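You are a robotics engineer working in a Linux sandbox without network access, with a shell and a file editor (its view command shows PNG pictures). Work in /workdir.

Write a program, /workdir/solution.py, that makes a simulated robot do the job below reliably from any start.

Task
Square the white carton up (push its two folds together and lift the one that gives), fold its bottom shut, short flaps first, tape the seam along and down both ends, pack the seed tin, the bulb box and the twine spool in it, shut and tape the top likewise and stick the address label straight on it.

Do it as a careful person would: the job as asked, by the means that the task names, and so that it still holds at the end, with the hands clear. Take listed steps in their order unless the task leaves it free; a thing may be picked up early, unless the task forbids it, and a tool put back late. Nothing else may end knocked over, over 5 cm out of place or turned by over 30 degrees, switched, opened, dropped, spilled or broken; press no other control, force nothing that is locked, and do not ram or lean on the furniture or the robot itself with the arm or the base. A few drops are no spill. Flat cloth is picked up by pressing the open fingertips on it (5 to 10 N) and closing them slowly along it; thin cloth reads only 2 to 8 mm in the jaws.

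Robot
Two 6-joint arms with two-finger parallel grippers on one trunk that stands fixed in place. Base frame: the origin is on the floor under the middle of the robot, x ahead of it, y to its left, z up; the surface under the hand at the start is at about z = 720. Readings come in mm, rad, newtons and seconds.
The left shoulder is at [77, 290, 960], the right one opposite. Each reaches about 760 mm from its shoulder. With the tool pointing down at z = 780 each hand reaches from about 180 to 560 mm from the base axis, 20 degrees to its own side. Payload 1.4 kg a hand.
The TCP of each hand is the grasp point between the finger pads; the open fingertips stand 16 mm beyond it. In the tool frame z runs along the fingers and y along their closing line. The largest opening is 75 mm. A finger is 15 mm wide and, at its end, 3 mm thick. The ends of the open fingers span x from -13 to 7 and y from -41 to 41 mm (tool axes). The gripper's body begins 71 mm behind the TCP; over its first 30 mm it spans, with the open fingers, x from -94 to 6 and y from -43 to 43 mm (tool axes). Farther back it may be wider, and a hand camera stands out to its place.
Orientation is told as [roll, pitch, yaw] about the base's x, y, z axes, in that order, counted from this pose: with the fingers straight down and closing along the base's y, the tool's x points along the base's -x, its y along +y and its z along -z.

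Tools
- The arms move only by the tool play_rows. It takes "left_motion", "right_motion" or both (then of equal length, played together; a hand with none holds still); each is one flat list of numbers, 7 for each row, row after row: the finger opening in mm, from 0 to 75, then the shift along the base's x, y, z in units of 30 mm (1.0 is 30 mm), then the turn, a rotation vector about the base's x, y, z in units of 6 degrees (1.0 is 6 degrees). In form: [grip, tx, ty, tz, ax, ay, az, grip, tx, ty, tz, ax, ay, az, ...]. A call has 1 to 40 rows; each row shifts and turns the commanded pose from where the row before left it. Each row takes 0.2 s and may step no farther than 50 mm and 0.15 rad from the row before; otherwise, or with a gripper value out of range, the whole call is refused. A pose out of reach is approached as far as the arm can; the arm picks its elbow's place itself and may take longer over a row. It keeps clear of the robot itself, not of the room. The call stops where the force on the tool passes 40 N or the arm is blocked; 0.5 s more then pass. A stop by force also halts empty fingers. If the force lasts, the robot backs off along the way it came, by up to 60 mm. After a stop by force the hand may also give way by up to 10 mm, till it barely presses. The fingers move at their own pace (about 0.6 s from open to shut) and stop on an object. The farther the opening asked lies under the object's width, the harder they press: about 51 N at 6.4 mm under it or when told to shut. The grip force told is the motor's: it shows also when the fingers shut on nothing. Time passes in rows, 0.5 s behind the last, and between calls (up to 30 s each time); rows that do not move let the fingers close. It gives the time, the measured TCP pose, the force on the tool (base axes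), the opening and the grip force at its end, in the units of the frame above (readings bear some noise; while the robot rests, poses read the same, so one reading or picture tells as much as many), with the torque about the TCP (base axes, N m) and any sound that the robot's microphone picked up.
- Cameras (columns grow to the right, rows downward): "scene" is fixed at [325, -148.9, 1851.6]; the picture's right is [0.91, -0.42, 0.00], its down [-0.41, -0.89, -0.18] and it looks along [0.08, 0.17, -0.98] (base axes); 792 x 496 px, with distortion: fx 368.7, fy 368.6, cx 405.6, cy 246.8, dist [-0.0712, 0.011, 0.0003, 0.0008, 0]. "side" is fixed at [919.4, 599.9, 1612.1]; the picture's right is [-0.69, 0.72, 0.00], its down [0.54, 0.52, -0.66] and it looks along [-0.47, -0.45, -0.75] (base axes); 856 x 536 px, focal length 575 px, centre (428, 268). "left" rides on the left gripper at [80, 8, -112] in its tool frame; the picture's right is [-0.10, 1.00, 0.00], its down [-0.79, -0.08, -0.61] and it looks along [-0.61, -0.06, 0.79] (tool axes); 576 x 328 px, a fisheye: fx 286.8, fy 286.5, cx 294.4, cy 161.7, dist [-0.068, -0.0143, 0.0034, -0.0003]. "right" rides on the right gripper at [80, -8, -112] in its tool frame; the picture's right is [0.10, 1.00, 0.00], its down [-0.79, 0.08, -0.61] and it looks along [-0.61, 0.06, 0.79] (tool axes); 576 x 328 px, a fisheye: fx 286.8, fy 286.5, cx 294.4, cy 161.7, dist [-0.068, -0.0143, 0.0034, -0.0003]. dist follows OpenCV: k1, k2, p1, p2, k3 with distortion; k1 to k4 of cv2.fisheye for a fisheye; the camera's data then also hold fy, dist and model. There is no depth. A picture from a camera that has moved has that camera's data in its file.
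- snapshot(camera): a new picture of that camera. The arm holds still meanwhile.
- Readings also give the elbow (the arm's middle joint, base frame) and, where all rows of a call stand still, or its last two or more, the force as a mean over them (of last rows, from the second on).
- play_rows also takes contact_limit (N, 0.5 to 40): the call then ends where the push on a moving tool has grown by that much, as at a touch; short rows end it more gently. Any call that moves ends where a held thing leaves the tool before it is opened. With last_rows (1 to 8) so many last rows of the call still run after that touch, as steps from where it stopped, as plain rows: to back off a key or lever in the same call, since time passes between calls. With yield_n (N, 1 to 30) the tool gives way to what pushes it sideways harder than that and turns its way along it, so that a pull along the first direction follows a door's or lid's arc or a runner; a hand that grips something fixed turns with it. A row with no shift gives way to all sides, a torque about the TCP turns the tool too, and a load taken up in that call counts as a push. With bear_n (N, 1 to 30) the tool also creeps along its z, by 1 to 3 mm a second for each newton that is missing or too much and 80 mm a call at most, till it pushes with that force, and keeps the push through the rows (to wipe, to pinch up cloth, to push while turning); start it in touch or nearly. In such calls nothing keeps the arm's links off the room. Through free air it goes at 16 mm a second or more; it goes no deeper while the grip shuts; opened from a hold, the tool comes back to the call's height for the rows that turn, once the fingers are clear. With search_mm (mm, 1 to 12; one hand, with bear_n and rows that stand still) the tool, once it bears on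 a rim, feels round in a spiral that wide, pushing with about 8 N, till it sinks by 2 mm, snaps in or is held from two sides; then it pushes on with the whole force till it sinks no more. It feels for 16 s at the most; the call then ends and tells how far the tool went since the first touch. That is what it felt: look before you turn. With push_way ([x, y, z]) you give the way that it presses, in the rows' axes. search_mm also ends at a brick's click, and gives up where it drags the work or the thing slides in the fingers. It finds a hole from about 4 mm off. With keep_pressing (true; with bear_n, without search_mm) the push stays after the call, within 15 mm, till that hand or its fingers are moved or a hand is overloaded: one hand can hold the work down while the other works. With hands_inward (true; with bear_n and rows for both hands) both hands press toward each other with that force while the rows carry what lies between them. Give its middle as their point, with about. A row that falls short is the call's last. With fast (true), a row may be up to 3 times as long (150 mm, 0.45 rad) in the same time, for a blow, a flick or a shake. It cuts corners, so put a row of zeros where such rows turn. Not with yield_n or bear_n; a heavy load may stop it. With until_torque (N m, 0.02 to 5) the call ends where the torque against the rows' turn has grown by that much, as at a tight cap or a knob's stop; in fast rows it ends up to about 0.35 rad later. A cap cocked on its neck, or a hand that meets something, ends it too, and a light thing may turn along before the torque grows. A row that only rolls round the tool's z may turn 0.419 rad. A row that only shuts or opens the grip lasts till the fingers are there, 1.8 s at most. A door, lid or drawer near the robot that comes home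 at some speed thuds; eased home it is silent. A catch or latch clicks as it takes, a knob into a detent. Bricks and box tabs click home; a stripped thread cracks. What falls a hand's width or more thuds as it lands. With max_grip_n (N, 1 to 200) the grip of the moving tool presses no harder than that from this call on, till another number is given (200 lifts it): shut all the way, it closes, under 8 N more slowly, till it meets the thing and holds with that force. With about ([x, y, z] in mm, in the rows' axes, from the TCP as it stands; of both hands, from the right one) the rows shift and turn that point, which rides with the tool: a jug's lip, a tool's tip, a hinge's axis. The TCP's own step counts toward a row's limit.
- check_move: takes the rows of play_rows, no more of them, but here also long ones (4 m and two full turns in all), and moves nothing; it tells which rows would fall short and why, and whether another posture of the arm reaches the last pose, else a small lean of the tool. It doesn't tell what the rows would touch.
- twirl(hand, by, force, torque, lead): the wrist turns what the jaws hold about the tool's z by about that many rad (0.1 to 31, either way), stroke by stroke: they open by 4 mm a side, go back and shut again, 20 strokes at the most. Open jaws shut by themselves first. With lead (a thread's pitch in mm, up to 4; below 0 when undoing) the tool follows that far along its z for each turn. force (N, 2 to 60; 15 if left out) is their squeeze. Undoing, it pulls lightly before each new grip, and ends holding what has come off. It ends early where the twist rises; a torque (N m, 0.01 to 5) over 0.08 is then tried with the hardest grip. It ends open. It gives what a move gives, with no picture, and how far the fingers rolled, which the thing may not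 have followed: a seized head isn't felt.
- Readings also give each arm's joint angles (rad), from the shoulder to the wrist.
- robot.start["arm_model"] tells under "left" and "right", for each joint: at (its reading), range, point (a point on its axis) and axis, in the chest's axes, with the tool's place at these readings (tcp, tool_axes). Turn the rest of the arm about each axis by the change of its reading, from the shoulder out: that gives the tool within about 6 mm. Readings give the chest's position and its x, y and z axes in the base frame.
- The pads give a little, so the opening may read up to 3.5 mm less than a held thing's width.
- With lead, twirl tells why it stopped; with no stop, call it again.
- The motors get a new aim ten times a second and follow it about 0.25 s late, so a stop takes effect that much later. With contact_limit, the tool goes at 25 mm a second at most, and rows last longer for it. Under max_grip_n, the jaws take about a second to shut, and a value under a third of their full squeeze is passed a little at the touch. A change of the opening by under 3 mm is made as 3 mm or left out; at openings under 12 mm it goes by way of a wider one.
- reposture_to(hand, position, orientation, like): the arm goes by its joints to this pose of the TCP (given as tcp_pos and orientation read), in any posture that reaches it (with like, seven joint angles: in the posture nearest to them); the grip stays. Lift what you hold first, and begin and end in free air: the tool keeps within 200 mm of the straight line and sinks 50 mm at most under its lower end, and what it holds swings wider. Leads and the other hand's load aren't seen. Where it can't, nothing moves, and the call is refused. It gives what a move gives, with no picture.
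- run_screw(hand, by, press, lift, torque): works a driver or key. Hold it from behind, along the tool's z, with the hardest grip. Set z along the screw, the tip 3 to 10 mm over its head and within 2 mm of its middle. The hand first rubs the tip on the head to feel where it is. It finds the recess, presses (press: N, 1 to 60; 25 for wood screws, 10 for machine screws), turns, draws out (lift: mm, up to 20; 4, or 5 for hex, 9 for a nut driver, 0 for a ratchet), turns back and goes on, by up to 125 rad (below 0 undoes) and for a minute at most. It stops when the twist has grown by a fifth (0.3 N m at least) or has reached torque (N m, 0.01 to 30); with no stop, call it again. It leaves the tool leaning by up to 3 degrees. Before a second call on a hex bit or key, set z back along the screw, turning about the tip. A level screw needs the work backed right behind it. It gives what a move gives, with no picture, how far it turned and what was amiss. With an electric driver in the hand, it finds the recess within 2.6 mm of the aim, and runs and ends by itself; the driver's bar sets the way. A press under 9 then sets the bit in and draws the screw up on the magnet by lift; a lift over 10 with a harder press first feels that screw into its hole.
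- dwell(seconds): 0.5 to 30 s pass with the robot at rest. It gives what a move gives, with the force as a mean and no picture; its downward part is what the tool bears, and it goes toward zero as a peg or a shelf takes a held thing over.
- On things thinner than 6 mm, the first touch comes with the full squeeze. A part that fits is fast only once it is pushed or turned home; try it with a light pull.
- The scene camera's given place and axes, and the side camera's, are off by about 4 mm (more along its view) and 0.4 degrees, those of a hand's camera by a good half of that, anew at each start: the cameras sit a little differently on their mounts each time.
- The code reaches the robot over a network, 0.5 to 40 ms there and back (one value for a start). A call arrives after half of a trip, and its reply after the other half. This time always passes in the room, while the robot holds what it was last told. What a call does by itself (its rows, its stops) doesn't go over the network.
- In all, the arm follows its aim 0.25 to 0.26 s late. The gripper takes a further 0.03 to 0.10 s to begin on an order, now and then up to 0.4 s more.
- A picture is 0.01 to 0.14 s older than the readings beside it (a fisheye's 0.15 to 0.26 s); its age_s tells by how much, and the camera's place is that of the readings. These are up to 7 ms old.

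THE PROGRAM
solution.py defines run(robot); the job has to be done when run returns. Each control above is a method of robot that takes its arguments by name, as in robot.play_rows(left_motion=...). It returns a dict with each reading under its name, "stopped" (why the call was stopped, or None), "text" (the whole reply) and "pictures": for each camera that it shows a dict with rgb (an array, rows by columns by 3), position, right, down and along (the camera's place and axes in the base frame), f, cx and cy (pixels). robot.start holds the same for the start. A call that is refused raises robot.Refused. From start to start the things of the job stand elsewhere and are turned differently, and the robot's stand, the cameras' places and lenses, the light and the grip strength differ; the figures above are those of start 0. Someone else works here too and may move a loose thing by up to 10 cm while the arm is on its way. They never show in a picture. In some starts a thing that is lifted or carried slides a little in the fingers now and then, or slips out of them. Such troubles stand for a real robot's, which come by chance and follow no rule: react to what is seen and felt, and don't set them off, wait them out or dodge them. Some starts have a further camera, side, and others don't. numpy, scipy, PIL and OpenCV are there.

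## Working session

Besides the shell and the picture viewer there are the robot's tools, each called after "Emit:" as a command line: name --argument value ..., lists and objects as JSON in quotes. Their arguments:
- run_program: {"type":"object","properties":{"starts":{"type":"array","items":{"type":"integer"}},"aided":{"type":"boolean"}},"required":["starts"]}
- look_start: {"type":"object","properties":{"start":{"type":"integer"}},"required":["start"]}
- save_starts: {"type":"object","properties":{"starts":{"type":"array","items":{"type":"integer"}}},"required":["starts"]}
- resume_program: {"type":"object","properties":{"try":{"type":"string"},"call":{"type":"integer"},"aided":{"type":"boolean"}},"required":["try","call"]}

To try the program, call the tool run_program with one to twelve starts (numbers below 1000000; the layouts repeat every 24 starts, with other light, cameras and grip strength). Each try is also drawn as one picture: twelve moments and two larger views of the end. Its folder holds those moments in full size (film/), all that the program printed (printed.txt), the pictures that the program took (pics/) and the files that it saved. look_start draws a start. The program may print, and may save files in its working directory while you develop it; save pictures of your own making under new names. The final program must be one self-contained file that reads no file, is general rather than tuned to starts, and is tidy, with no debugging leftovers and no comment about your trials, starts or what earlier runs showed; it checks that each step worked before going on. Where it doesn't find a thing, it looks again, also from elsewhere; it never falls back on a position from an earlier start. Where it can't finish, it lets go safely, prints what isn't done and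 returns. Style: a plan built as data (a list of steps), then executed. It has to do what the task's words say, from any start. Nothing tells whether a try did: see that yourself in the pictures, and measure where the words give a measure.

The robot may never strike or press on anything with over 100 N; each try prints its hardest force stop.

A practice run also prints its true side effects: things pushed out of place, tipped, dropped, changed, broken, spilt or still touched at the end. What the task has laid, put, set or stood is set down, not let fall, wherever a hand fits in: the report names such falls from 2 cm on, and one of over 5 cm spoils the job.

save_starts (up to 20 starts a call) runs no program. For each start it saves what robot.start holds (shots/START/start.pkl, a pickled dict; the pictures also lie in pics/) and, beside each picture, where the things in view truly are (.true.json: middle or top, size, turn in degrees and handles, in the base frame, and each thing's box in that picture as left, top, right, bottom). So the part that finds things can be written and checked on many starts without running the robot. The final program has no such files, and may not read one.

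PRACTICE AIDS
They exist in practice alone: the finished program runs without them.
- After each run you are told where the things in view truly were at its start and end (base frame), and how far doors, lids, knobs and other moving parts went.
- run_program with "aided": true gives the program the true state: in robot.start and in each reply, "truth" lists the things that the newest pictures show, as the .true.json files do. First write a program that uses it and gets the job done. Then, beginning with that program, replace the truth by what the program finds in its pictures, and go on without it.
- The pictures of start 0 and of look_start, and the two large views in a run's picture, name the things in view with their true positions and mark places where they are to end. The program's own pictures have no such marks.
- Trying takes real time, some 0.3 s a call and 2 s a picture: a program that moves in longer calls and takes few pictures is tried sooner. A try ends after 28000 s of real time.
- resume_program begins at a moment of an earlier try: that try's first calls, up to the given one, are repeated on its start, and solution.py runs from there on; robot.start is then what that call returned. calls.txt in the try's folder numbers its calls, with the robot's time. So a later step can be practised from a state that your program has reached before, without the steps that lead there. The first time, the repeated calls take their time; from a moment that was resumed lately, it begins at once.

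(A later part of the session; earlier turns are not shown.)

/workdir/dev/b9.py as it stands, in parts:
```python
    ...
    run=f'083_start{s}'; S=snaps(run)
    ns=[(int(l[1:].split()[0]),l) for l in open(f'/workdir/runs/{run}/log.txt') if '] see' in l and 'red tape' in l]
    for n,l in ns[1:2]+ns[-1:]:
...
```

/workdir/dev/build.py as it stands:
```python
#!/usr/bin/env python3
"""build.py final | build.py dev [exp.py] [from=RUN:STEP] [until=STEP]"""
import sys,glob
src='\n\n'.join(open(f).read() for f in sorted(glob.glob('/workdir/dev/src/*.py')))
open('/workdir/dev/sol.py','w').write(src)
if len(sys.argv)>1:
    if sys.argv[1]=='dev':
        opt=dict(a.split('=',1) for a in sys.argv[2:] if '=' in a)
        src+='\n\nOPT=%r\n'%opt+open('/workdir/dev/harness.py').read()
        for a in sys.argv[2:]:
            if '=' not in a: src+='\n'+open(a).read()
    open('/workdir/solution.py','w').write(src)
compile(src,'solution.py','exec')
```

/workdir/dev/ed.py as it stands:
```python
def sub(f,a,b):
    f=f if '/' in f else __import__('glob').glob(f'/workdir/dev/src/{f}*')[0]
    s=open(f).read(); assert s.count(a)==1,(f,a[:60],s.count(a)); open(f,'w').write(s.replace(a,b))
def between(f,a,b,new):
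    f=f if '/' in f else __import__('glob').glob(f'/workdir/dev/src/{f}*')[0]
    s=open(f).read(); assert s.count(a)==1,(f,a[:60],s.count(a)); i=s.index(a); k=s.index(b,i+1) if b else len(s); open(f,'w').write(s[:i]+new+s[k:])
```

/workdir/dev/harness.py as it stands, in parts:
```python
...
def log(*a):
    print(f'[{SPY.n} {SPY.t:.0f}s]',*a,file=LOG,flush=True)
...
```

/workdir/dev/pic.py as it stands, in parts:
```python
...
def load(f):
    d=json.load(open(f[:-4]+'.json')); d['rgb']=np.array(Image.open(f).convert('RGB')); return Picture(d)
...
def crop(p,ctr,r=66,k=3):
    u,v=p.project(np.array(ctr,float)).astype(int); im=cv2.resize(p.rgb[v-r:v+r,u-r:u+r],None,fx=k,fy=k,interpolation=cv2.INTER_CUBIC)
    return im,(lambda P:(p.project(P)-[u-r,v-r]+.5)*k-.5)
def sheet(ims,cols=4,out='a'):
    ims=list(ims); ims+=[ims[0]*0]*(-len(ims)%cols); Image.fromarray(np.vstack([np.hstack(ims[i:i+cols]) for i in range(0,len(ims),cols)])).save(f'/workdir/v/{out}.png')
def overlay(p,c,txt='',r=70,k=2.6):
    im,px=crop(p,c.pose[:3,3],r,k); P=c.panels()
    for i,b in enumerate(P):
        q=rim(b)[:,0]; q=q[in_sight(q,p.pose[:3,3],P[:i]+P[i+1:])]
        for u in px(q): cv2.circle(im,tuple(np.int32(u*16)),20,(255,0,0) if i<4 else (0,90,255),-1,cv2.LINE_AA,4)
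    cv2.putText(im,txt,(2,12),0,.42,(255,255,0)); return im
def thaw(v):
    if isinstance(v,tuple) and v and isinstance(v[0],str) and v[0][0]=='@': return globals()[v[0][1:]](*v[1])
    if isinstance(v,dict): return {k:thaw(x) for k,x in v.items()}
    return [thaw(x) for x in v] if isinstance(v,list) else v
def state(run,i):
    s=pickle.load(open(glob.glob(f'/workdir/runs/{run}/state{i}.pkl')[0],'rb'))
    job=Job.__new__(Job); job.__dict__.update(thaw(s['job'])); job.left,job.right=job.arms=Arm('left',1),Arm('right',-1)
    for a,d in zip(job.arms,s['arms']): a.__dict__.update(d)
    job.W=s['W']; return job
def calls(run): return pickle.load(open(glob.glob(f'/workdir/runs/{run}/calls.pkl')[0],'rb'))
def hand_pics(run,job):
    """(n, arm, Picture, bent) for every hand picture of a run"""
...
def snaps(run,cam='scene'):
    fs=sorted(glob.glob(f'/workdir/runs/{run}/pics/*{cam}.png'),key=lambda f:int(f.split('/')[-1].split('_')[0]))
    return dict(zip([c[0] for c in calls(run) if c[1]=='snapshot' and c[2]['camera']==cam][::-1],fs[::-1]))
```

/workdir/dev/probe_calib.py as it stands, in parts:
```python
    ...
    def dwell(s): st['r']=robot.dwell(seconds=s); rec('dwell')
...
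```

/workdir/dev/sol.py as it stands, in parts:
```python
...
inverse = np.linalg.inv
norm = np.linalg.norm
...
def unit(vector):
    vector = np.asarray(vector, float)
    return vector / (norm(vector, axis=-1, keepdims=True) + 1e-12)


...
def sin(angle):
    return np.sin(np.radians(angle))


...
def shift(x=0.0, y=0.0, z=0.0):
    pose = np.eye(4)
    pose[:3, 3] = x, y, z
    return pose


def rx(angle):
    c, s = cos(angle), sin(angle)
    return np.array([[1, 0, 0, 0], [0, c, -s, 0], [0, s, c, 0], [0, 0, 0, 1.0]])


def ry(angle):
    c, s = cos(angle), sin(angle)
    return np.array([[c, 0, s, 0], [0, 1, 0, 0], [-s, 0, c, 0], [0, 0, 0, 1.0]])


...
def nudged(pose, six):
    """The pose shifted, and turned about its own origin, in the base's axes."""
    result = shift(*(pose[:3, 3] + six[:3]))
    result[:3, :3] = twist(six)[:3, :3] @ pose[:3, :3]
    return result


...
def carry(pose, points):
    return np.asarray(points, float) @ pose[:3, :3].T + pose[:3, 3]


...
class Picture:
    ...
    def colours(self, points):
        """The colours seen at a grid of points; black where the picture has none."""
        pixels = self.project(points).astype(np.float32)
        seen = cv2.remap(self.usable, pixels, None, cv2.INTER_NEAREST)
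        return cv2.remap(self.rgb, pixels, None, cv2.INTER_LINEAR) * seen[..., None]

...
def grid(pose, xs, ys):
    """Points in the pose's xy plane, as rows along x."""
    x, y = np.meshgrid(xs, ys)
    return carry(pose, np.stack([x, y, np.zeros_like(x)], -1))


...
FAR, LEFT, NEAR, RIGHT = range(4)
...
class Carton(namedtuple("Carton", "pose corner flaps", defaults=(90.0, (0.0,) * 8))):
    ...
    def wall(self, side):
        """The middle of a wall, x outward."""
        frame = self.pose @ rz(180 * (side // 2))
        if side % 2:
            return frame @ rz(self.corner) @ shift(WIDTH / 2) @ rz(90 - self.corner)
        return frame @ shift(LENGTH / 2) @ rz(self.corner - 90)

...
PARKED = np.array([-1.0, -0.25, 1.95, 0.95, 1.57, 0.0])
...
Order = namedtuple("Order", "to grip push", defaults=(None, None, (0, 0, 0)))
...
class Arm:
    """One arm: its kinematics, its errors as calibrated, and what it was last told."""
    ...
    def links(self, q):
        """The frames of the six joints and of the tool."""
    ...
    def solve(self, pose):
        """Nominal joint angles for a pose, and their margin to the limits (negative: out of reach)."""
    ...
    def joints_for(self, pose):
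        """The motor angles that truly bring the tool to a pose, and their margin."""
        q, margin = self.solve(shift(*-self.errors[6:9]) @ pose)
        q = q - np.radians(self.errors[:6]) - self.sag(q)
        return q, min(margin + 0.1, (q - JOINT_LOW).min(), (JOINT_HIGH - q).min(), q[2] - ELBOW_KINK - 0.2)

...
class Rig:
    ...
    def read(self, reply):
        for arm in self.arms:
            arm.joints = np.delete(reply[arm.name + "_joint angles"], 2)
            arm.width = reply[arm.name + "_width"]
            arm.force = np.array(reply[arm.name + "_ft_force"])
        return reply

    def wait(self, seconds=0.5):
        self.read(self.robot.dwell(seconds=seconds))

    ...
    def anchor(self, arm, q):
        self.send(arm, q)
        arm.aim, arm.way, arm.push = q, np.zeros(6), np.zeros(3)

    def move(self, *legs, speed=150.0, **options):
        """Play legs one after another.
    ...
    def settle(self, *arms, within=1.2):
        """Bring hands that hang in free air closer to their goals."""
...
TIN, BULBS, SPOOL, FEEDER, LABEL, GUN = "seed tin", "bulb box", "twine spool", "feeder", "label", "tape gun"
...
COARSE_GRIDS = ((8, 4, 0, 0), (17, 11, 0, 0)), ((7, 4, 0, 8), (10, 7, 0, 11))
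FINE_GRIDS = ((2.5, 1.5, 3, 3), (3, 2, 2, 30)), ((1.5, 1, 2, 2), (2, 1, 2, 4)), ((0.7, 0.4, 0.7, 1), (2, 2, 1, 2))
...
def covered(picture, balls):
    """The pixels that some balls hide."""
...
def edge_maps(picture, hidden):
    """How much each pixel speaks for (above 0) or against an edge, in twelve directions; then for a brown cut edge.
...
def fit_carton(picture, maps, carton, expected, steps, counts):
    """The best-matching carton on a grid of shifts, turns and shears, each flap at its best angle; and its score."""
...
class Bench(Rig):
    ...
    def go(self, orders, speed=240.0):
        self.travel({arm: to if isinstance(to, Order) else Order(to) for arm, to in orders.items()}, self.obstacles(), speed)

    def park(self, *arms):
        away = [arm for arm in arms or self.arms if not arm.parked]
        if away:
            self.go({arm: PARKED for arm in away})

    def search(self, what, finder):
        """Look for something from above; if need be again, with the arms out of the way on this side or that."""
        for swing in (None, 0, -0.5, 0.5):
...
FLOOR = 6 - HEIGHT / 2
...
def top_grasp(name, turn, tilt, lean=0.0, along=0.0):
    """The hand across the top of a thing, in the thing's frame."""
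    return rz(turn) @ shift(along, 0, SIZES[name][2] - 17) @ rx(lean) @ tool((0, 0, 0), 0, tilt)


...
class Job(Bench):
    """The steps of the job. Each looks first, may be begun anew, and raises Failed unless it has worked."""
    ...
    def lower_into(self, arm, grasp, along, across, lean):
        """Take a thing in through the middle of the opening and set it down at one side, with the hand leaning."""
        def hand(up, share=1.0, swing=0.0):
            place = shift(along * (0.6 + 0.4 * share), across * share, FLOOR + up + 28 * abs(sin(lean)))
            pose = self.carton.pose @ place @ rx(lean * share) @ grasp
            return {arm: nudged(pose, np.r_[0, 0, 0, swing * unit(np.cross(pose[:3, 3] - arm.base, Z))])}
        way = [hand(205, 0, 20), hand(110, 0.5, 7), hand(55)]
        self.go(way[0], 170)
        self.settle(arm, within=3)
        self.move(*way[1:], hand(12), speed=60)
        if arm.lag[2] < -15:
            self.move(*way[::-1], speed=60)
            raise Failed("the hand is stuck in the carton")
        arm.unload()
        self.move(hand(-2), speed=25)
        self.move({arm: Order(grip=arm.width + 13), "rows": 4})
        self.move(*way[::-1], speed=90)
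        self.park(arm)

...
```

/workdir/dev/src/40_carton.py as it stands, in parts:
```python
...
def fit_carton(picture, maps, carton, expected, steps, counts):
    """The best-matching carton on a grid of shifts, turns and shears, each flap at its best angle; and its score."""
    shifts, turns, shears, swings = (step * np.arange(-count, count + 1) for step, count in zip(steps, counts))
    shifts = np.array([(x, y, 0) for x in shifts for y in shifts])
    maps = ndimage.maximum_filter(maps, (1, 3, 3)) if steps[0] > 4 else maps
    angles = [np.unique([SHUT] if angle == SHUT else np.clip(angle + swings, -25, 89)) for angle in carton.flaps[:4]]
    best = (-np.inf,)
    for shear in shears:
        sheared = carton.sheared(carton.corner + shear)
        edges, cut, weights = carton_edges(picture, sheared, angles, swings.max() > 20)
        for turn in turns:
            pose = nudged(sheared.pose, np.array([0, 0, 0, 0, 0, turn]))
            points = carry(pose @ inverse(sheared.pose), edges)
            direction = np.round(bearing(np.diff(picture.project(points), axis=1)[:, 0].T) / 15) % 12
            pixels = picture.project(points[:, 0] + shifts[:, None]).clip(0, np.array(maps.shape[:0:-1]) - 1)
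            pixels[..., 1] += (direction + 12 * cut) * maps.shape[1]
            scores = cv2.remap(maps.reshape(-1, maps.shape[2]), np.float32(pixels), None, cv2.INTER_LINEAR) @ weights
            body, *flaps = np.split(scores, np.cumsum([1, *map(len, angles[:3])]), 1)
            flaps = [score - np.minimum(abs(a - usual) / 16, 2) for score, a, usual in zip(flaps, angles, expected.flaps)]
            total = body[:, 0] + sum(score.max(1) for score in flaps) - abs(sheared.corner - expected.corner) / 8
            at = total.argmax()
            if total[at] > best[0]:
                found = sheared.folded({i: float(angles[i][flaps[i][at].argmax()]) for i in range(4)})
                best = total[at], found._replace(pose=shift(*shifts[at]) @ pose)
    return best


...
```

```bash
cd /workdir/dev && cat >> pic.py <<'EOF'
def commands(run,side):
    """{n:(commanded joints, actual joints)}"""
    a=Arm(side,1 if side=='left' else -1); out={}; sent=None
    for n,name,k,r in calls(run):
        if name=='reposture_to' and k['hand']==side: sent=a.links(np.delete(k['like'],2))[6]
        if name=='play_rows' and side+'_motion' in k:
            for row in np.reshape(k[side+'_motion'],(-1,7)): sent=nudged(sent,row[1:]*[30,30,30,6,6,6])
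        if name!='snapshot' and sent is not None: out[n]=(a.solve(sent)[0],np.delete(r[side+'_joint angles'],2))
    return out
def fits(run): return {f['n']:{**f,'guesses':thaw(f['guesses']),'found':thaw(f['found'])} for f in pickle.load(open(f'/workdir/runs/{run}/fits.pkl','rb'))}
EOF
cat > d4.py <<'EOF'
from pic import *
np.set_printoptions(precision=0,suppress=True,linewidth=200)
run='091_start11'; j=state(run,18); arm=j.left; c=fits(run)[419]['found']; C=commands(run,'left'); along,across,lean=-46,-21,-11; grasp=top_grasp(SPOOL,0,-16); arm.load=(.5,np.zeros(3))
def hand(up, share=1.0, swing=0.0):
    place = shift(along * (0.6 + 0.4 * share), across * share, FLOOR + up + 28 * abs(sin(lean)))
    pose = c.pose @ place @ rx(lean * share) @ grasp
    return nudged(pose, np.r_[0, 0, 0, swing * unit(np.cross(pose[:3, 3] - arm.base, Z))])
print(arm.friction*1000)
for ns,h in (((433,434,435,436,437,438,439,441),hand(205,0,20)),((442,),hand(12)),((443,444),hand(-2)),((445,),hand(205,0,20))):
    q=arm.joints_for(h)[0]
    for n in ns: print(n,'cmd-aim',1000*(C[n][0]-q),'act-aim',1000*(C[n][1]-q),'cmd-act',1000*(C[n][0]-C[n][1]))
for n in (37,101,121,155,181,247,324,342,353,446,470,521,618): print(n,1000*(C[n][0]-C[n][1]),1000*(C[n][0]-PARKED))
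EOF
python3 d4.py
```

```text
[ 4.  6.  6. 18. 16. 13.]
433 cmd-aim [  2.  25. -25.  17.  10. -14.] act-aim [  1. -23.  46. -25.  -7.  -0.] cmd-act [  1.  47. -72.  42.  17. -13.]
434 cmd-aim [  2.  25. -25.  17.  10. -14.] act-aim [  3. -20.  39. -20.  -4.  -4.] cmd-act [ -1.  44. -65.  37.  14.  -9.]
435 cmd-aim [ -6.  40. -40.  32.  14.  13.] act-aim [ -1. -10.  37. -17.   3.  -0.] cmd-act [ -5.  49. -78.  49.  11.  13.]
436 cmd-aim [ -6.  40. -40.  32.  14.  13.] act-aim [ -1. -10.  35. -17.   3.  -0.] cmd-act [ -5.  49. -76.  49.  11.  13.]
437 cmd-aim [ -6.  49. -49.  41. -24.  13.] act-aim [-1.  1. 25. -4. -0. -0.] cmd-act [ -5.  47. -75.  45. -24.  13.]
438 cmd-aim [ -6.  49. -49.  41. -24.  13.] act-aim [-1.  1. 23. -3. -0. -0.] cmd-act [ -5.  47. -73.  44. -24.  13.]
439 cmd-aim [ -6.  49. -49.  41. -24.  13.] act-aim [-1.  1. 23. -3. -0. -0.] cmd-act [ -5.  47. -73.  44. -24.  13.]
441 cmd-aim [ -6.  49. -49.  41. -24.  13.] act-aim [-1.  1. 21. -3. -0. -0.] cmd-act [ -5.  47. -71.  44. -24.  13.]
442 cmd-aim [ -1.  51.  14. -21.  11.  13.] act-aim [  6.  -7.  38. -12. -22.  -3.] cmd-act [ -6.  59. -24. -10.  33.  15.]
443 cmd-aim [ -1.  54.  15. -20.  16.  12.] act-aim [  6. -28.  31.  14. -20.  -3.] cmd-act [ -6.  82. -16. -34.  36.  15.]
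444 cmd-aim [ -1.  54.  15. -20.  16.  12.] act-aim [ 6. 13. 31. -8. -6. -1.] cmd-act [ -6.  41. -16. -12.  22.  13.]
445 cmd-aim [ -6. -34. -47.  44. -18. -10.] act-aim [  1. -27.  27.  -8.   5.   7.] cmd-act [ -7.  -7. -74.  52. -23. -17.]
37 [-11. -14. -32.  42.  25. -35.] [ -6. -17. -24.  21.  14. -14.]
101 [  5. -17.  14.  27.  20.  42.] [ -6. -17.  17.  21.  14.  12.]
121 [  1. -10.  14.  34.  29.  36.] [ -6. -17.  17.  21.  14.  12.]
155 [  3. -12. -39.  39.  22.  31.] [ -6. -17. -24.  21.  14.  12.]
181 [  1. -14.  -5.  42.  20.  24.] [ -6. -17.  17.  21.  14.  12.]
247 [  3. -19. -37.  51.  22.  24.] [ -6. -17. -24.  21.  14.  12.]
324 [  8. -12.  12. -21.  29.  31.] [ -6. -17.  17. -23.  14.  12.]
342 [ 12. -14. -29.  30.  31.  31.] [ -6. -17. -24.  21.  14.  12.]
353 [ 10. -10.  12. -22.  18.  28.] [ -6. -17.  17. -23.  14.  12.]
446 [  6.  -3.  17. -36.  25. -19.] [ -6. -17.  17. -23.  14. -14.]
470 [ 6. -7.  7. 29. 22. 22.] [ -6. -17.  17.  21.  14.  12.]
521 [ 13. -17. -20.  41.  29.  35.] [ -6. -17. -24.  21.  14.  12.]
618 [  5.  -9.  10.  34. -16.  -2.] [ -6. -17.  17.  21. -17. -14.]
```

```bash
cd /workdir/dev && cat > d5.py <<'EOF'
import re,sys,numpy as np
for run in sys.argv[1:]:
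  for side in 'lr':
    R=[]
    for l in open(f'/workdir/runs/{run}/trace.txt'):
        m=re.search(side+r' \[([^\]]*)\] lag\[([^\]]*)\]',l)
        if m:
            p,g=(np.array(x.split(),float) for x in m.groups())
            if p[0]<260 and p[2]>950 and abs(p[1])>480: R.append([int(l.split()[0]),*g])
    print(run,side,*[f'{int(c[0,0])}:{np.median(c[:,1:],0).round().astype(int)}' for c in np.array_split(np.array(R),6)])
EOF
python3 d5.py 091_start{2,5,7,8,10,11,20,21}
```

```text
091_start2 l 36:[-1 -1  0] 157:[0 3 0] 243:[0 0 2] 332:[0 0 0] 458:[0 1 0] 569:[1 2 0]
091_start2 r 62:[-3  0  0] 157:[-4  1 -1] 243:[-2 -1  0] 332:[-2  2 -1] 458:[-4  2 -2] 514:[-2  0  0]
091_start5 l 36:[-2  0 -2] 147:[-1  0 -1] 232:[-2  1 -2] 352:[ 1  0 -1] 456:[ 0  0 -2] 539:[-1  0  0]
091_start5 r 62:[-2  2 -2] 176:[-4  2 -2] 253:[-1  0 -1] 352:[-1  0 -1] 424:[0 1 0] 528:[-2  1 -1]
091_start7 l 36:[ 0 -2 -1] 152:[-2  0  0] 240:[-1 -1 -1] 324:[ 3 -2  0] 441:[ 0 -4  0] 550:[ 1 -1  0]
091_start7 r 62:[-2  0  1] 152:[-2  1 -2] 240:[-4  1 -1] 324:[-2  0 -2] 441:[-4  2 -2] 495:[-4  2 -1]
091_start8 l 36:[-2 -1  1] 164:[-1  1  1] 237:[-1  1 -1] 361:[-3  2 -2] 471:[-3  0 -2] 559:[-3  1 -1]
091_start8 r 62:[-1  1  0] 174:[ 0  1 -1] 257:[-1 -1 -1] 368:[-1  1 -4] 471:[-1  3 -6] 559:[-2  3 -4]
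091_start10 l 36:[-2  1 -1] 120:[-3  1 -1] 198:[-3 -1 -2] 300:[-3 -1 -2] 431:[-3 -3 -3] 557:[-2 -2 -2]
091_start10 r 62:[-2  1 -2] 139:[-1  0 -1] 219:[-1  1 -1] 311:[1 0 0] 445:[0 0 0] 502:[ 0  1 -1]
091_start11 l 37:[-2 -2  1] 155:[0 0 2] 233:[ 0 -1  3] 331:[ 1 -2  0] 470:[ 1 -4  0] 593:[ 2 -2 -1]
091_start11 r 64:[-1  2 -3] 171:[1 0 0] 255:[1 0 0] 342:[4 2 0] 484:[4 2 2] 540:[4 0 0]
091_start20 l 36:[-1 -2 -3] 160:[-2  0  0] 241:[-4  0  0] 329:[-3  3 -1] 444:[-2  2 -2] 545:[ 1  2 -1]
091_start20 r 62:[-4  1 -1] 160:[-4  0 -3] 241:[-3  0 -1] 329:[-3  2  0] 444:[-2  4 -2] 497:[-2  2  1]
091_start21 l 33:[-2  0 -3] 117:[ 0 -1 -2] 181:[ 0 -1 -2] 253:[ 0  0 -2] 328:[ 0 -1 -2] 409:[ 1 -1 -3]
091_start21 r 54:[-2  2 -2] 117:[ 0  0 -1] 196:[-2  3 -1] 253:[-1  2 -1] 328:[0 3 0] 398:[0 0 2]
```

```bash
cd /workdir/dev && cat > d6.py <<'EOF'
from pic import *
import sys
for run in sys.argv[1:]:
  for side in ('left','right'):
    d=np.zeros(6); out={}
    for n,name,k,r in calls(run):
        if name=='reposture_to' and k['hand']==side: d=np.zeros(6)
        if name=='play_rows' and side+'_motion' in k:
            R=np.reshape(k[side+'_motion'],(-1,7))[:,1:]; d=d+((R-R.round(2))*[30,30,30,6,6,6]).sum(0)
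        out[n]=d
    print(run,side,*[out[n][:3].round() for n in (90,200,290,400,500,590)])
EOF
python3 d6.py 091_start{8,11}; head -c 900 ../runs/091_start11/calls.txt
```

```text
091_start8 left [-0. -1.  4.] [ 0. -0. -2.] [ 0.  1. -2.] [-1. -4. -6.] [-0. -5. -8.] [-0. -2. -9.]
091_start8 right [-2.  1. -2.] [-3. -2. -3.] [-3. -2. -5.] [-4. -2. -4.] [-5. -2. -2.] [-3. -4.  1.]
091_start11 left [1. 4. 2.] [6. 0. 4.] [5. 2. 4.] [9. 3. 1.] [11.  2.  1.] [10.  3.  4.]
091_start11 right [-0. -1. -1.] [ 5. -2. -5.] [ 4.  0. -2.] [ 7. -3. -2.] [10. -2. -2.] [10.  1. -6.]
1 1.7 s reposture_to
2 2.7 s reposture_to
3 2.7 s snapshot
4 2.7 s snapshot
5 4.3 s snapshot
6 4.4 s snapshot
7 4.5 s snapshot
8 4.5 s snapshot
9 4.7 s snapshot
10 5.8 s dwell
11 5.8 s snapshot
12 12.5 s play_rows
13 13.5 s dwell
14 13.5 s snapshot
15 15.1 s play_rows
16 16.1 s dwell
17 16.1 s snapshot
18 20.0 s play_rows
19 21.0 s dwell
20 21.0 s snapshot
21 24.7 s play_rows
22 25.7 s dwell
23 25.7 s snapshot
24 32.9 s play_rows
25 33.6 s play_rows
26 34.6 s dwell
27 34.6 s snapshot
28 37.1 s play_rows
29 38.1 s dwell
30 38.1 s snapshot
31 41.7 s play_rows
32 42.7 s dwell
33 42.7 s snapshot
34 45.5 s play_rows
35 46.5 s dwell
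36 46.5 s snapshot
37 50.5 s play_rows
38 51.5 s snapshot
39 58.6 s play_rows
40 59.6 s dwell
41 59.6 s snapshot
42 61.2 s play_rows
43 62.2 s dwell
44 62.2 s snapshot
45 65.7 s play_rows
46 66.7 s dwell
47 66.7 s snapshot
48 70.4 s play_rows
49 71.4 s dwell
50 71.
```

```bash
cd /workdir && cp solution.py dev/keep_dev.py && cat > solution.py <<'EOF'
import numpy as np
def run(robot):
    def show(tag,r):
        r=robot.dwell(seconds=1); print(tag,r['left_tcp_pos'],r['left_orientation'])
    show('0',robot.play_rows(left_motion=[75,0,.2,0,0,0,0]*5))
    for v,n in ((.004,3),(.014,1),(.0004,20)):
        for _ in range(n): r=robot.play_rows(left_motion=[75,0,v,0,0,0,0]*40)
        show(f'{v} expect {v*n*1200:.1f}',r)
    for a,b in ((1.0,0.5),(1.6,.8)):
      for _ in range(6): r=robot.play_rows(left_motion=([75,0,-a,0,0,0,0]+[75,0,b,0,0,0,0]*2)*13)
      show('zigzag',r)
    for _ in range(6): r=robot.play_rows(left_motion=([75,0,-1,0,1,0,0]+[75,1,0,0,0,1,0]+[75,-1,0,0,0,-1,0]+[75,0,1,0,-1,0,0])*10)
    show('zigzag turn',r)
EOF
```

```text
(no output)
```

Emit:
resume_program --try "091_start11" --call 2 --aided true

```text
start 11: the program ran to its end; ended at 370 s after 50 calls; force stops 0; side effects: none; picture: runs/092_start11/film.png
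truly, at the start (base frame, mm): seed tin middle [407.0, -241.0, 734.0], turned 67.0 degrees; white carton inside top [458.0, 109.0, 799.0], turned -99.0 degrees; bulb box middle [490.0, -412.0, 740.0], turned -3.0 degrees; twine spool middle [489.0, 561.0, 740.0], turned 123.0 degrees; address label middle [598.0, -231.0, 795.0], turned -58.0 degrees; white carton left bottom flap middle [423.0, 145.0, 728.0], turned to 0.0 degrees (shut 90.0, open 0.0); white carton front bottom flap middle [415.0, 116.0, 722.0], turned to 0.0 degrees (shut 90.0, open 0.0); white carton left wall middle [507.0, 131.0, 728.0], turned to 2.0 degrees (shut 90.0, open 0.0); white carton back bottom flap middle [391.0, -32.0, 731.0], turned to 0.0 degrees (shut 90.0, open 0.0); white carton right bottom flap middle [390.0, -63.0, 724.0], turned to -0.0 degrees (shut 90.0, open 0.0); white carton back wall middle [479.0, -46.0, 731.0], turned to 178.0 degrees (shut 90.0, open 0.0); white carton left top flap middle [591.0, 118.0, 728.0], turned to 0.0 degrees (shut 90.0, open 0.0); white carton front top flap middle [590.0, 88.0, 722.0], turned to 0.0 degrees (shut 90.0, open 0.0); white carton right wall middle [474.0, -76.0, 724.0], turned to 2.0 degrees (shut 90.0, open 0.0); white carton back top flap middle [566.0, -60.0, 731.0], turned to 0.0 degrees (shut 90.0, open 0.0); red tape gun middle [565.0, 354.0, 749.0], turned 17.0 degrees
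truly, at the end (base frame, mm): seed tin middle [407.0, -241.0, 734.0], turned 67.0 degrees; white carton inside top [458.0, 109.0, 799.0], turned -99.0 degrees; bulb box middle [490.0, -412.0, 740.0], turned -3.0 degrees; twine spool middle [489.0, 561.0, 740.0], turned 123.0 degrees; address label middle [598.0, -231.0, 795.0], turned -58.0 degrees
truly, parts that move: white carton left bottom flap turns from 90 (shut) to 0 (open) degrees: 0 at the start, 0 to 0 on the way, 0 at the end; white carton front bottom flap turns from 90 (shut) to 0 (open) degrees: 0 at the start, 0 to 0 on the way, 0 at the end; white carton left wall turns from 90 (shut) to 0 (open) degrees: 2 at the start, 2 to 2 on the way, 2 at the end; white carton back bottom flap turns from 90 (shut) to 0 (open) degrees: 0 at the start, 0 to 0 on the way, 0 at the end; white carton right bottom flap turns from 90 (shut) to 0 (open) degrees: -0 at the start, -0 to -0 on the way, -0 at the end; white carton back wall turns from 90 (shut) to 0 (open) degrees: 178 at the start, 178 to 178 on the way, 178 at the end; white carton left top flap turns from 90 (shut) to 0 (open) degrees: 0 at the start, 0 to 0 on the way, 0 at the end; white carton front top flap turns from 90 (shut) to 0 (open) degrees: 0 at the start, 0 to 0 on the way, 0 at the end
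0 [203.6, 554.4, 1004.7] [0.011, -0.456, 1.013]
0.004 expect 14.4 [205.7, 567.6, 1005.3] [0.01, -0.456, 1.012]
0.014 expect 16.8 [207.0, 583.4, 1006.7] [0.009, -0.459, 1.012]
0.0004 expect 9.6 [209.9, 591.3, 1011.3] [0.007, -0.483, 1.009]
zigzag [207.2, 585.8, 1006.7] [0.004, -0.472, 1.014]
zigzag [209.7, 587.2, 1008.0] [0.006, -0.473, 1.014]
zigzag turn [211.2, 594.3, 1009.9] [0.009, -0.508, 1.016]
```

```bash
cd /workdir && python3 dev/build.py final && cat >> solution.py <<'EOF'

def run(robot):
    j=Job(robot); a=j.left; np.set_printoptions(precision=1,suppress=True)
    def probe(tag):
        j.move({a:PARKED+[.2,.2,-.2,-.2,.2,.2]},{a:PARKED}); j.wait(2); print(tag,(a.joints-PARKED)*1000,a.lag)
    j.anchor(a,PARKED); probe('first'); probe('again')
    g=np.random.default_rng(0)
    for k in range(3):
        for _ in range(25): j.move({a:PARKED+g.uniform(-1,1,6)*[.3,.2,.2,.4,.5,.6]+[0,.2,-.4,0,0,0]},speed=240)
        probe('after 25')
    j.anchor(a,PARKED); probe('anchored')
    for _ in range(25): j.move({a:Order(grip=0),"rows":6},max_grip_n=20); j.move({a:Order(grip=50)})
    probe('grips')
    j.move({a:PARKED-[.2,.1,-.1,-.2,.2,.2]},{a:PARKED}); j.anchor(a,PARKED); probe('anchored other way')
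EOF
```

```text
(no output)
```

Emit:
resume_program --try "091_start11" --call 2 --aided true

```text
start 11: the program ran to its end; ended at 365 s after 145 calls; force stops 0; side effects: none; picture: runs/093_start11/film.png
truly, at the start (base frame, mm): seed tin middle [407.0, -241.0, 734.0], turned 67.0 degrees; white carton inside top [458.0, 109.0, 799.0], turned -99.0 degrees; bulb box middle [490.0, -412.0, 740.0], turned -3.0 degrees; twine spool middle [489.0, 561.0, 740.0], turned 123.0 degrees; address label middle [598.0, -231.0, 795.0], turned -58.0 degrees; white carton left bottom flap middle [423.0, 145.0, 728.0], turned to 0.0 degrees (shut 90.0, open 0.0); white carton front bottom flap middle [415.0, 116.0, 722.0], turned to 0.0 degrees (shut 90.0, open 0.0); white carton left wall middle [507.0, 131.0, 728.0], turned to 2.0 degrees (shut 90.0, open 0.0); white carton back bottom flap middle [391.0, -32.0, 731.0], turned to 0.0 degrees (shut 90.0, open 0.0); white carton right bottom flap middle [390.0, -63.0, 724.0], turned to -0.0 degrees (shut 90.0, open 0.0); white carton back wall middle [479.0, -46.0, 731.0], turned to 178.0 degrees (shut 90.0, open 0.0); white carton left top flap middle [591.0, 118.0, 728.0], turned to 0.0 degrees (shut 90.0, open 0.0); white carton front top flap middle [590.0, 88.0, 722.0], turned to 0.0 degrees (shut 90.0, open 0.0); white carton right wall middle [474.0, -76.0, 724.0], turned to 2.0 degrees (shut 90.0, open 0.0); white carton back top flap middle [566.0, -60.0, 731.0], turned to 0.0 degrees (shut 90.0, open 0.0); red tape gun middle [565.0, 354.0, 749.0], turned 17.0 degrees
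truly, at the end (base frame, mm): seed tin middle [407.0, -241.0, 734.0], turned 67.0 degrees; white carton inside top [458.0, 109.0, 799.0], turned -99.0 degrees; bulb box middle [490.0, -412.0, 740.0], turned -3.0 degrees; twine spool middle [489.0, 561.0, 740.0], turned 123.0 degrees; address label middle [598.0, -231.0, 795.0], turned -58.0 degrees
truly, parts that move: white carton left bottom flap turns from 90 (shut) to 0 (open) degrees: 0 at the start, 0 to 0 on the way, 0 at the end; white carton front bottom flap turns from 90 (shut) to 0 (open) degrees: 0 at the start, 0 to 0 on the way, 0 at the end; white carton left wall turns from 90 (shut) to 0 (open) degrees: 2 at the start, 2 to 2 on the way, 2 at the end; white carton back bottom flap turns from 90 (shut) to 0 (open) degrees: 0 at the start, 0 to 0 on the way, 0 at the end; white carton right bottom flap turns from 90 (shut) to 0 (open) degrees: -0 at the start, -0 to -0 on the way, -0 at the end; white carton back wall turns from 90 (shut) to 0 (open) degrees: 178 at the start, 178 to 178 on the way, 178 at the end; white carton left top flap turns from 90 (shut) to 0 (open) degrees: 0 at the start, 0 to 0 on the way, 0 at the end; white carton front top flap turns from 90 (shut) to 0 (open) degrees: 0 at the start, 0 to 0 on the way, 0 at the end
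first [-2. -3.  1. -4.  3. -2.] [ 0.2 -0.9 -0.8]
again [ 0.  6. -6. -4.  4.  5.] [-1.4 -2.1 -0.7]
after 25 [ 9. -5.  5. -8. 11. 10.] [-1.7  0.3 -0.3]
after 25 [  3.   7. -14.   1.   8.   3.] [-1.7 -2.6 -2.7]
after 25 [ -5. -12.  15.  -6.   3.  -5.] [2.6 1.  1.3]
anchored [ -2.   0.   7. -13.   4.   3.] [-0.3 -1.7  1.3]
grips [ 7.  0.  1. -8.  8.  7.] [-2.1 -0.7 -0.3]
anchored other way [  3.  -7.  12. -16.   3.   7.] [-1.5 -0.2  0.8]
```

```bash
cd /workdir && for r in 091_start{2,5,7,8,10,11,20,21} 087_start{4,6,12}; do echo $r $(grep -E "lower_into (7|8|9|14|15) " runs/$r/trace.txt | sed -E 's/.*lower_into ([0-9]+) .*lag(\[[^]]*\]).*/\1\2/; s/^8.*/s/; s/^7/| /; s/^9|^14|^15//'); done
```

```text
091_start2 | [ 0. -2. 3.] s [ 5. -1. -3.] [ 3. -1. -1.] [ 3. -2. -1.] | [1. 1. 0.] [-1. 4. 0.] [0. 6. 1.] [0. 6. 3.] | [ 6. -2. 2.] s s s s [ 5. -8. 14.] [ 6. -8. 1.] [ 5. -8. -0.]
091_start5 | [-1. -2. -2.] [ 4. -0. 1.] [ 4. -0. -1.] [ 4. 0. -0.] | [0. 0. 3.] [0. 5. 1.] [ 1. 5. -2.] [ 1. 6. -3.] | [-1. -1. -1.] [-0. -2. -2.] [ 1. -3. -2.] [-1. -2. -1.]
091_start7 | [-3. -1. -0.] s [3. 2. 2.] [ 3. 2. -0.] [2. 1. 1.] | [-3. -4. -1.] s s s [-3. 4. -3.] [-1. 5. 1.] [-2. 5. 0.] | [-1. -1. -2.] [ 1. -5. 2.] [-2. -3. 0.] [-3. -2. 0.]
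091_start8 | [-4. 1. -5.] s s s [ 3. 1. -4.] [ 4. 2. -2.] [ 4. 1. -3.] | [ 1. 3. -0.] [ 2. 3. -1.] [ 2. 4. -3.] [ 2. 5. -4.] | [-3. 2. -5.] s [ -7. -1. -10.] [-5. -1. -5.] [-6. -1. -5.]
091_start10 | [-1. -1. -2.] [ 4. -1. -1.] [ 5. -1. -2.] [ 3. -2. -1.] | [-1. -4. -0.] s s s s [-1. 5. 0.] [ 0. 6. -1.] [ 0. 7. -2.] | [-2. -4. -1.] s s s s [ 1. -2. -1.] [ 0. -1. -2.] [-0. -1. -2.]
091_start11 | [ 5. -2. -3.] s s s s [ 7. 5. 13.] [8. 5. 4.] [9. 4. 3.] | [ 4. -1. 5.] s s s s [ 5. 8. 11.] [5. 8. 3.] [ 5. 10. 8.] | [ 3. -1. 1.] s s s s [10. -0. 3.] [ 9. -0. -8.] [11. -4. 13.]
091_start20 | [-5. 2. 2.] s s [ 2. 1. -0.] [ 2. 0. -3.] [4. 1. 3.] | [4. 1. 2.] s [4. 7. 3.] [ 5. 9. -1.] [5. 8. 5.] | [-4. -0. -2.] [ 1. -2. 1.] [-1. -1. -1.] [-2. -1. -2.]
091_start21 | [-2. 1. 0.] [5. 1. 2.] [ 6. 1. -0.] [ 6. 0. -1.] | [-1. -1. -1.] [1. 5. 1.] [ 3. 6. -0.] [ 2. 7. -1.]
087_start4 | [-2. -1. 2.] [ 0. -1. -1.] [2. 0. 1.] [ 3. -0. 1.] | [-0. 2. 2.] [-1. 2. 0.] [-0. 3. -6.] [-1. 4. -7.] | [-1. 4. -6.] s s [ -7. -2. -12.] [ -3. 3. -18.] [-3. -1. -3.]
087_start6 | [-1. -6. 0.] s s s s [ 1. -1. -1.] [ 4. 1. -1.] [ 4. -0. -2.] | [ 3. -1. 2.] [2. 4. 2.] [3. 4. 3.] [3. 4. 2.] | [ 2. -3. 6.] s s s s [ 1. 2. -3.] [ 1. 1. -4.] [ 1. 3. -4.]
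087_start12 | [-1. -1. -3.] s s [ 4. -1. 0.] [ 4. -1. -1.] [ 4. -2. -2.] | [ 0. -4. -3.] s s [-3. 6. -0.] [-2. 6. 1.] [-3. 6. -0.] | [-2. -0. 2.] [ 1. -5. 2.] [ 1. -5. 1.] [ 1. -5. 2.]
```

```bash
cd /workdir/dev && cat > d1.py <<'EOF'
from ed import *
sub('55','''        self.go(way[0], 170)
        self.settle(arm, within=3)
''','''        self.go(way[0], 170)
''')
sub('50','''            self.go({arm: PARKED for arm in away})
''','''            self.go({arm: PARKED for arm in away})
        for arm in away:
            self.anchor(arm, PARKED)
''')
EOF
python3 d1.py; python3 build.py; cat > d7.py <<'EOF'
from pic import *
run='091_start21'; F=fits(run); S=snaps(run); ims=[]
for n in (386,):
    f=F[n]; p=load(S[n]); g=f['guesses'][0]
    maps,doubt=edge_maps(p,covered(p,f['balls']))
    for coarse in COARSE_GRIDS+(None,):
        s0,c=fit_carton(p,maps-doubt,g,g,*coarse) if coarse else (0,g)
        s,c2=fit_carton(p,maps-doubt,c,g,*FINE_GRIDS[0]); print(n,s0,c.pose[:2,3],s,c2.pose[:2,3],c2.flaps[:4])
        for fine in FINE_GRIDS[1:]: s,c2=fit_carton(p,maps,c2,g,*fine)
        print('   ',s,c2.pose[:2,3],c2.flaps[:4])
    ims+=[crop(p,g.pose[:3,3],70,2.6)[0],overlay(p,f['found']),overlay(p,c2)]
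sheet(ims,3)
EOF
python3 d7.py
```

```text
386 60.735384941101074 [438.8 -32.5] 49.95751953125 [438.8 -25. ] (1.0, 1.0, -1.0, 0.0)
    80.01617527008057 [438.  -27.3] (-1.0, -1.0, 0.0, 0.0)
386 66.14844131469727 [417.8 -45.5] 51.830142974853516 [420.3 -40.5] (-20.0, 1.0, 17.0, 0.0)
    79.96749458312988 [418.8 -41.2] (-21.0, 1.0, 19.0, -1.0)
386 0 [438.8 -24.5] 48.125159740448 [438.8 -24.5] (1.0, 1.0, -1.0, 0.0)
    80.02023029327393 [438.7 -26.1] (0.0, 0.0, -1.0, 0.0)
```

View /workdir/v/a.png

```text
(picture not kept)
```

```bash
cd /workdir/dev && sed -i 's/np.clip(angle + swings, -25, 89)/np.clip(angle + swings, -4, 89)/' src/40_carton.py && python3 build.py && python3 d7.py && cat > d8.py <<'EOF'
from pic import *
import sys
for run in sys.argv[1:]:
    out=[];E=[]
    for n,f in fits(run).items():
        t=f['truth'].get('white carton inside'); c=f['found']
        if c is None: out.append(f'{n}:None'); continue
        if t is None or c.pose[2,2]<.5: continue
        e=carry(inverse(c.pose),carry(f['W'],t['top']))[:2]; E.append(norm(e))
        if norm(e)>7: out.append(f'{n}:{e.round()} c{c.corner:.0f} {np.int32(c.flaps[:4])}')
    print(run,len(E),round(np.median(E),1),*out)
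EOF
python3 d8.py 091_start{2,5,7,8,10,11,20,21}
```

```text
386 60.735384941101074 [438.8 -32.5] 50.10057258605957 [438.8 -25. ] (1.0, 1.0, -1.0, 0.0)
    80.01617527008057 [438.  -27.3] (-1.0, -1.0, 0.0, 0.0)
386 69.02604579925537 [438.8 -31.5] 49.54256296157837 [438.8 -26.5] (-1.0, -1.0, -1.0, 0.0)
    80.01617527008057 [438.  -27.3] (-1.0, -1.0, 0.0, 0.0)
386 0 [438.8 -24.5] 48.26325988769531 [438.8 -24.5] (1.0, 1.0, -1.0, 0.0)
    80.02023029327393 [438.7 -26.1] (0.0, 0.0, -1.0, 0.0)
091_start2 52 2.1 172:[11. -1.] c85 [18  2 23 -3] 174:[11. -1.] c85 [18  2 23 -3]
091_start5 50 2.2 162:[ 8. -0.] c84 [20  0 22 -2] 164:[ 8. -0.] c84 [20  0 22 -2] 189:[ 9. -0.] c89 [86 -1 86 -2]
091_start7 52 2.2 167:[9. 0.] c84 [20  2 20 -3] 169:[9. 0.] c85 [20  2 20 -3] 196:[11.  3.] c92 [86 -2 86 -1] 218:[6. 3.] c87 [85 -2 80 49]
091_start8 54 4.1 189:[10.  0.] c85 [17  1 25 -2] 191:[10.  4.] c85 [17 -1 25  1] 238:[6. 4.] c89 [80 -3 78 51]
091_start10 50 3.3 164:[11. -3.] c84 [19  0 21 -3] 166:[11. -3.] c84 [19  0 21 -3] 178:[ 7. -3.] c87 [58 -1 67 -3] 180:[ 7. -3.] c87 [58 -1 67 -3] 191:None 212:[ 7. -1.] c90 [81 -2 80 48] 461:None
091_start11 52 2.3 196:[7. 2.] c84 [20 -2 22  0] 198:[7. 2.] c84 [20 -2 22  0]
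091_start20 52 2.6 175:[8. 1.] c84 [19  1 21 -2] 177:[8. 1.] c84 [19  1 21 -2]
091_start21 34 2.8 182:[ 8. -2.] c85 [20  1 21 -2] 184:[ 8. -2.] c85 [20  1 21 -2] 213:[ 7. -2.] c88 [89  0 86 -2] 386:[27. -3.] c91 [-21   1  19  -1] 388:[27. -3.] c91 [-21   1  19  -1] 399:[27. -3.] c91 [-21   1  22  -1] 410:[27. -3.] c91 [-22   1  22  -1] 421:[27. -3.] c91 [-22   1  22  -1]
```

```bash
cd /workdir/dev && grep -n "taped 0.75" ../runs/091_start{5,8}/log.txt; cat > d9.py <<'EOF'
from pic import *
import re,sys
ims=[]
for run in sys.argv[1:]:
    j=state(run,14); F=fits(run); H=hand_pics(run,j)
    ns=[int(m[1]) for m in re.finditer(r'\[(\d+) \d+s\] taped',open(f'/workdir/runs/{run}/log.txt').read())]
    for n,a,p,b,w in H:
        if a.side==1 and n+1 in ns:
            c=F[max(k for k in F if k<n)]['found']; wall=c.wall(FAR)
            im=np.uint8(p.colours(grid(wall@ry(90),np.arange(-70,70,.6),np.arange(-90,90,.6)))).transpose(1,0,2).copy()
            for x in (-50.5,-40,-17,0): cv2.line(im,(100,int((x+70)/.6)),(200,int((x+70)/.6)),(0,90,255))
            cv2.putText(im,f'{run} {n}',(2,12),0,.42,(255,255,0)); ims.append(im)
sheet(ims,3)
EOF
python3 d9.py 091_start5 091_start8
```

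```text
../runs/091_start5/log.txt:54:[307 749s] taped 0.75
../runs/091_start8/log.txt:54:[314 772s] taped 0.75
```

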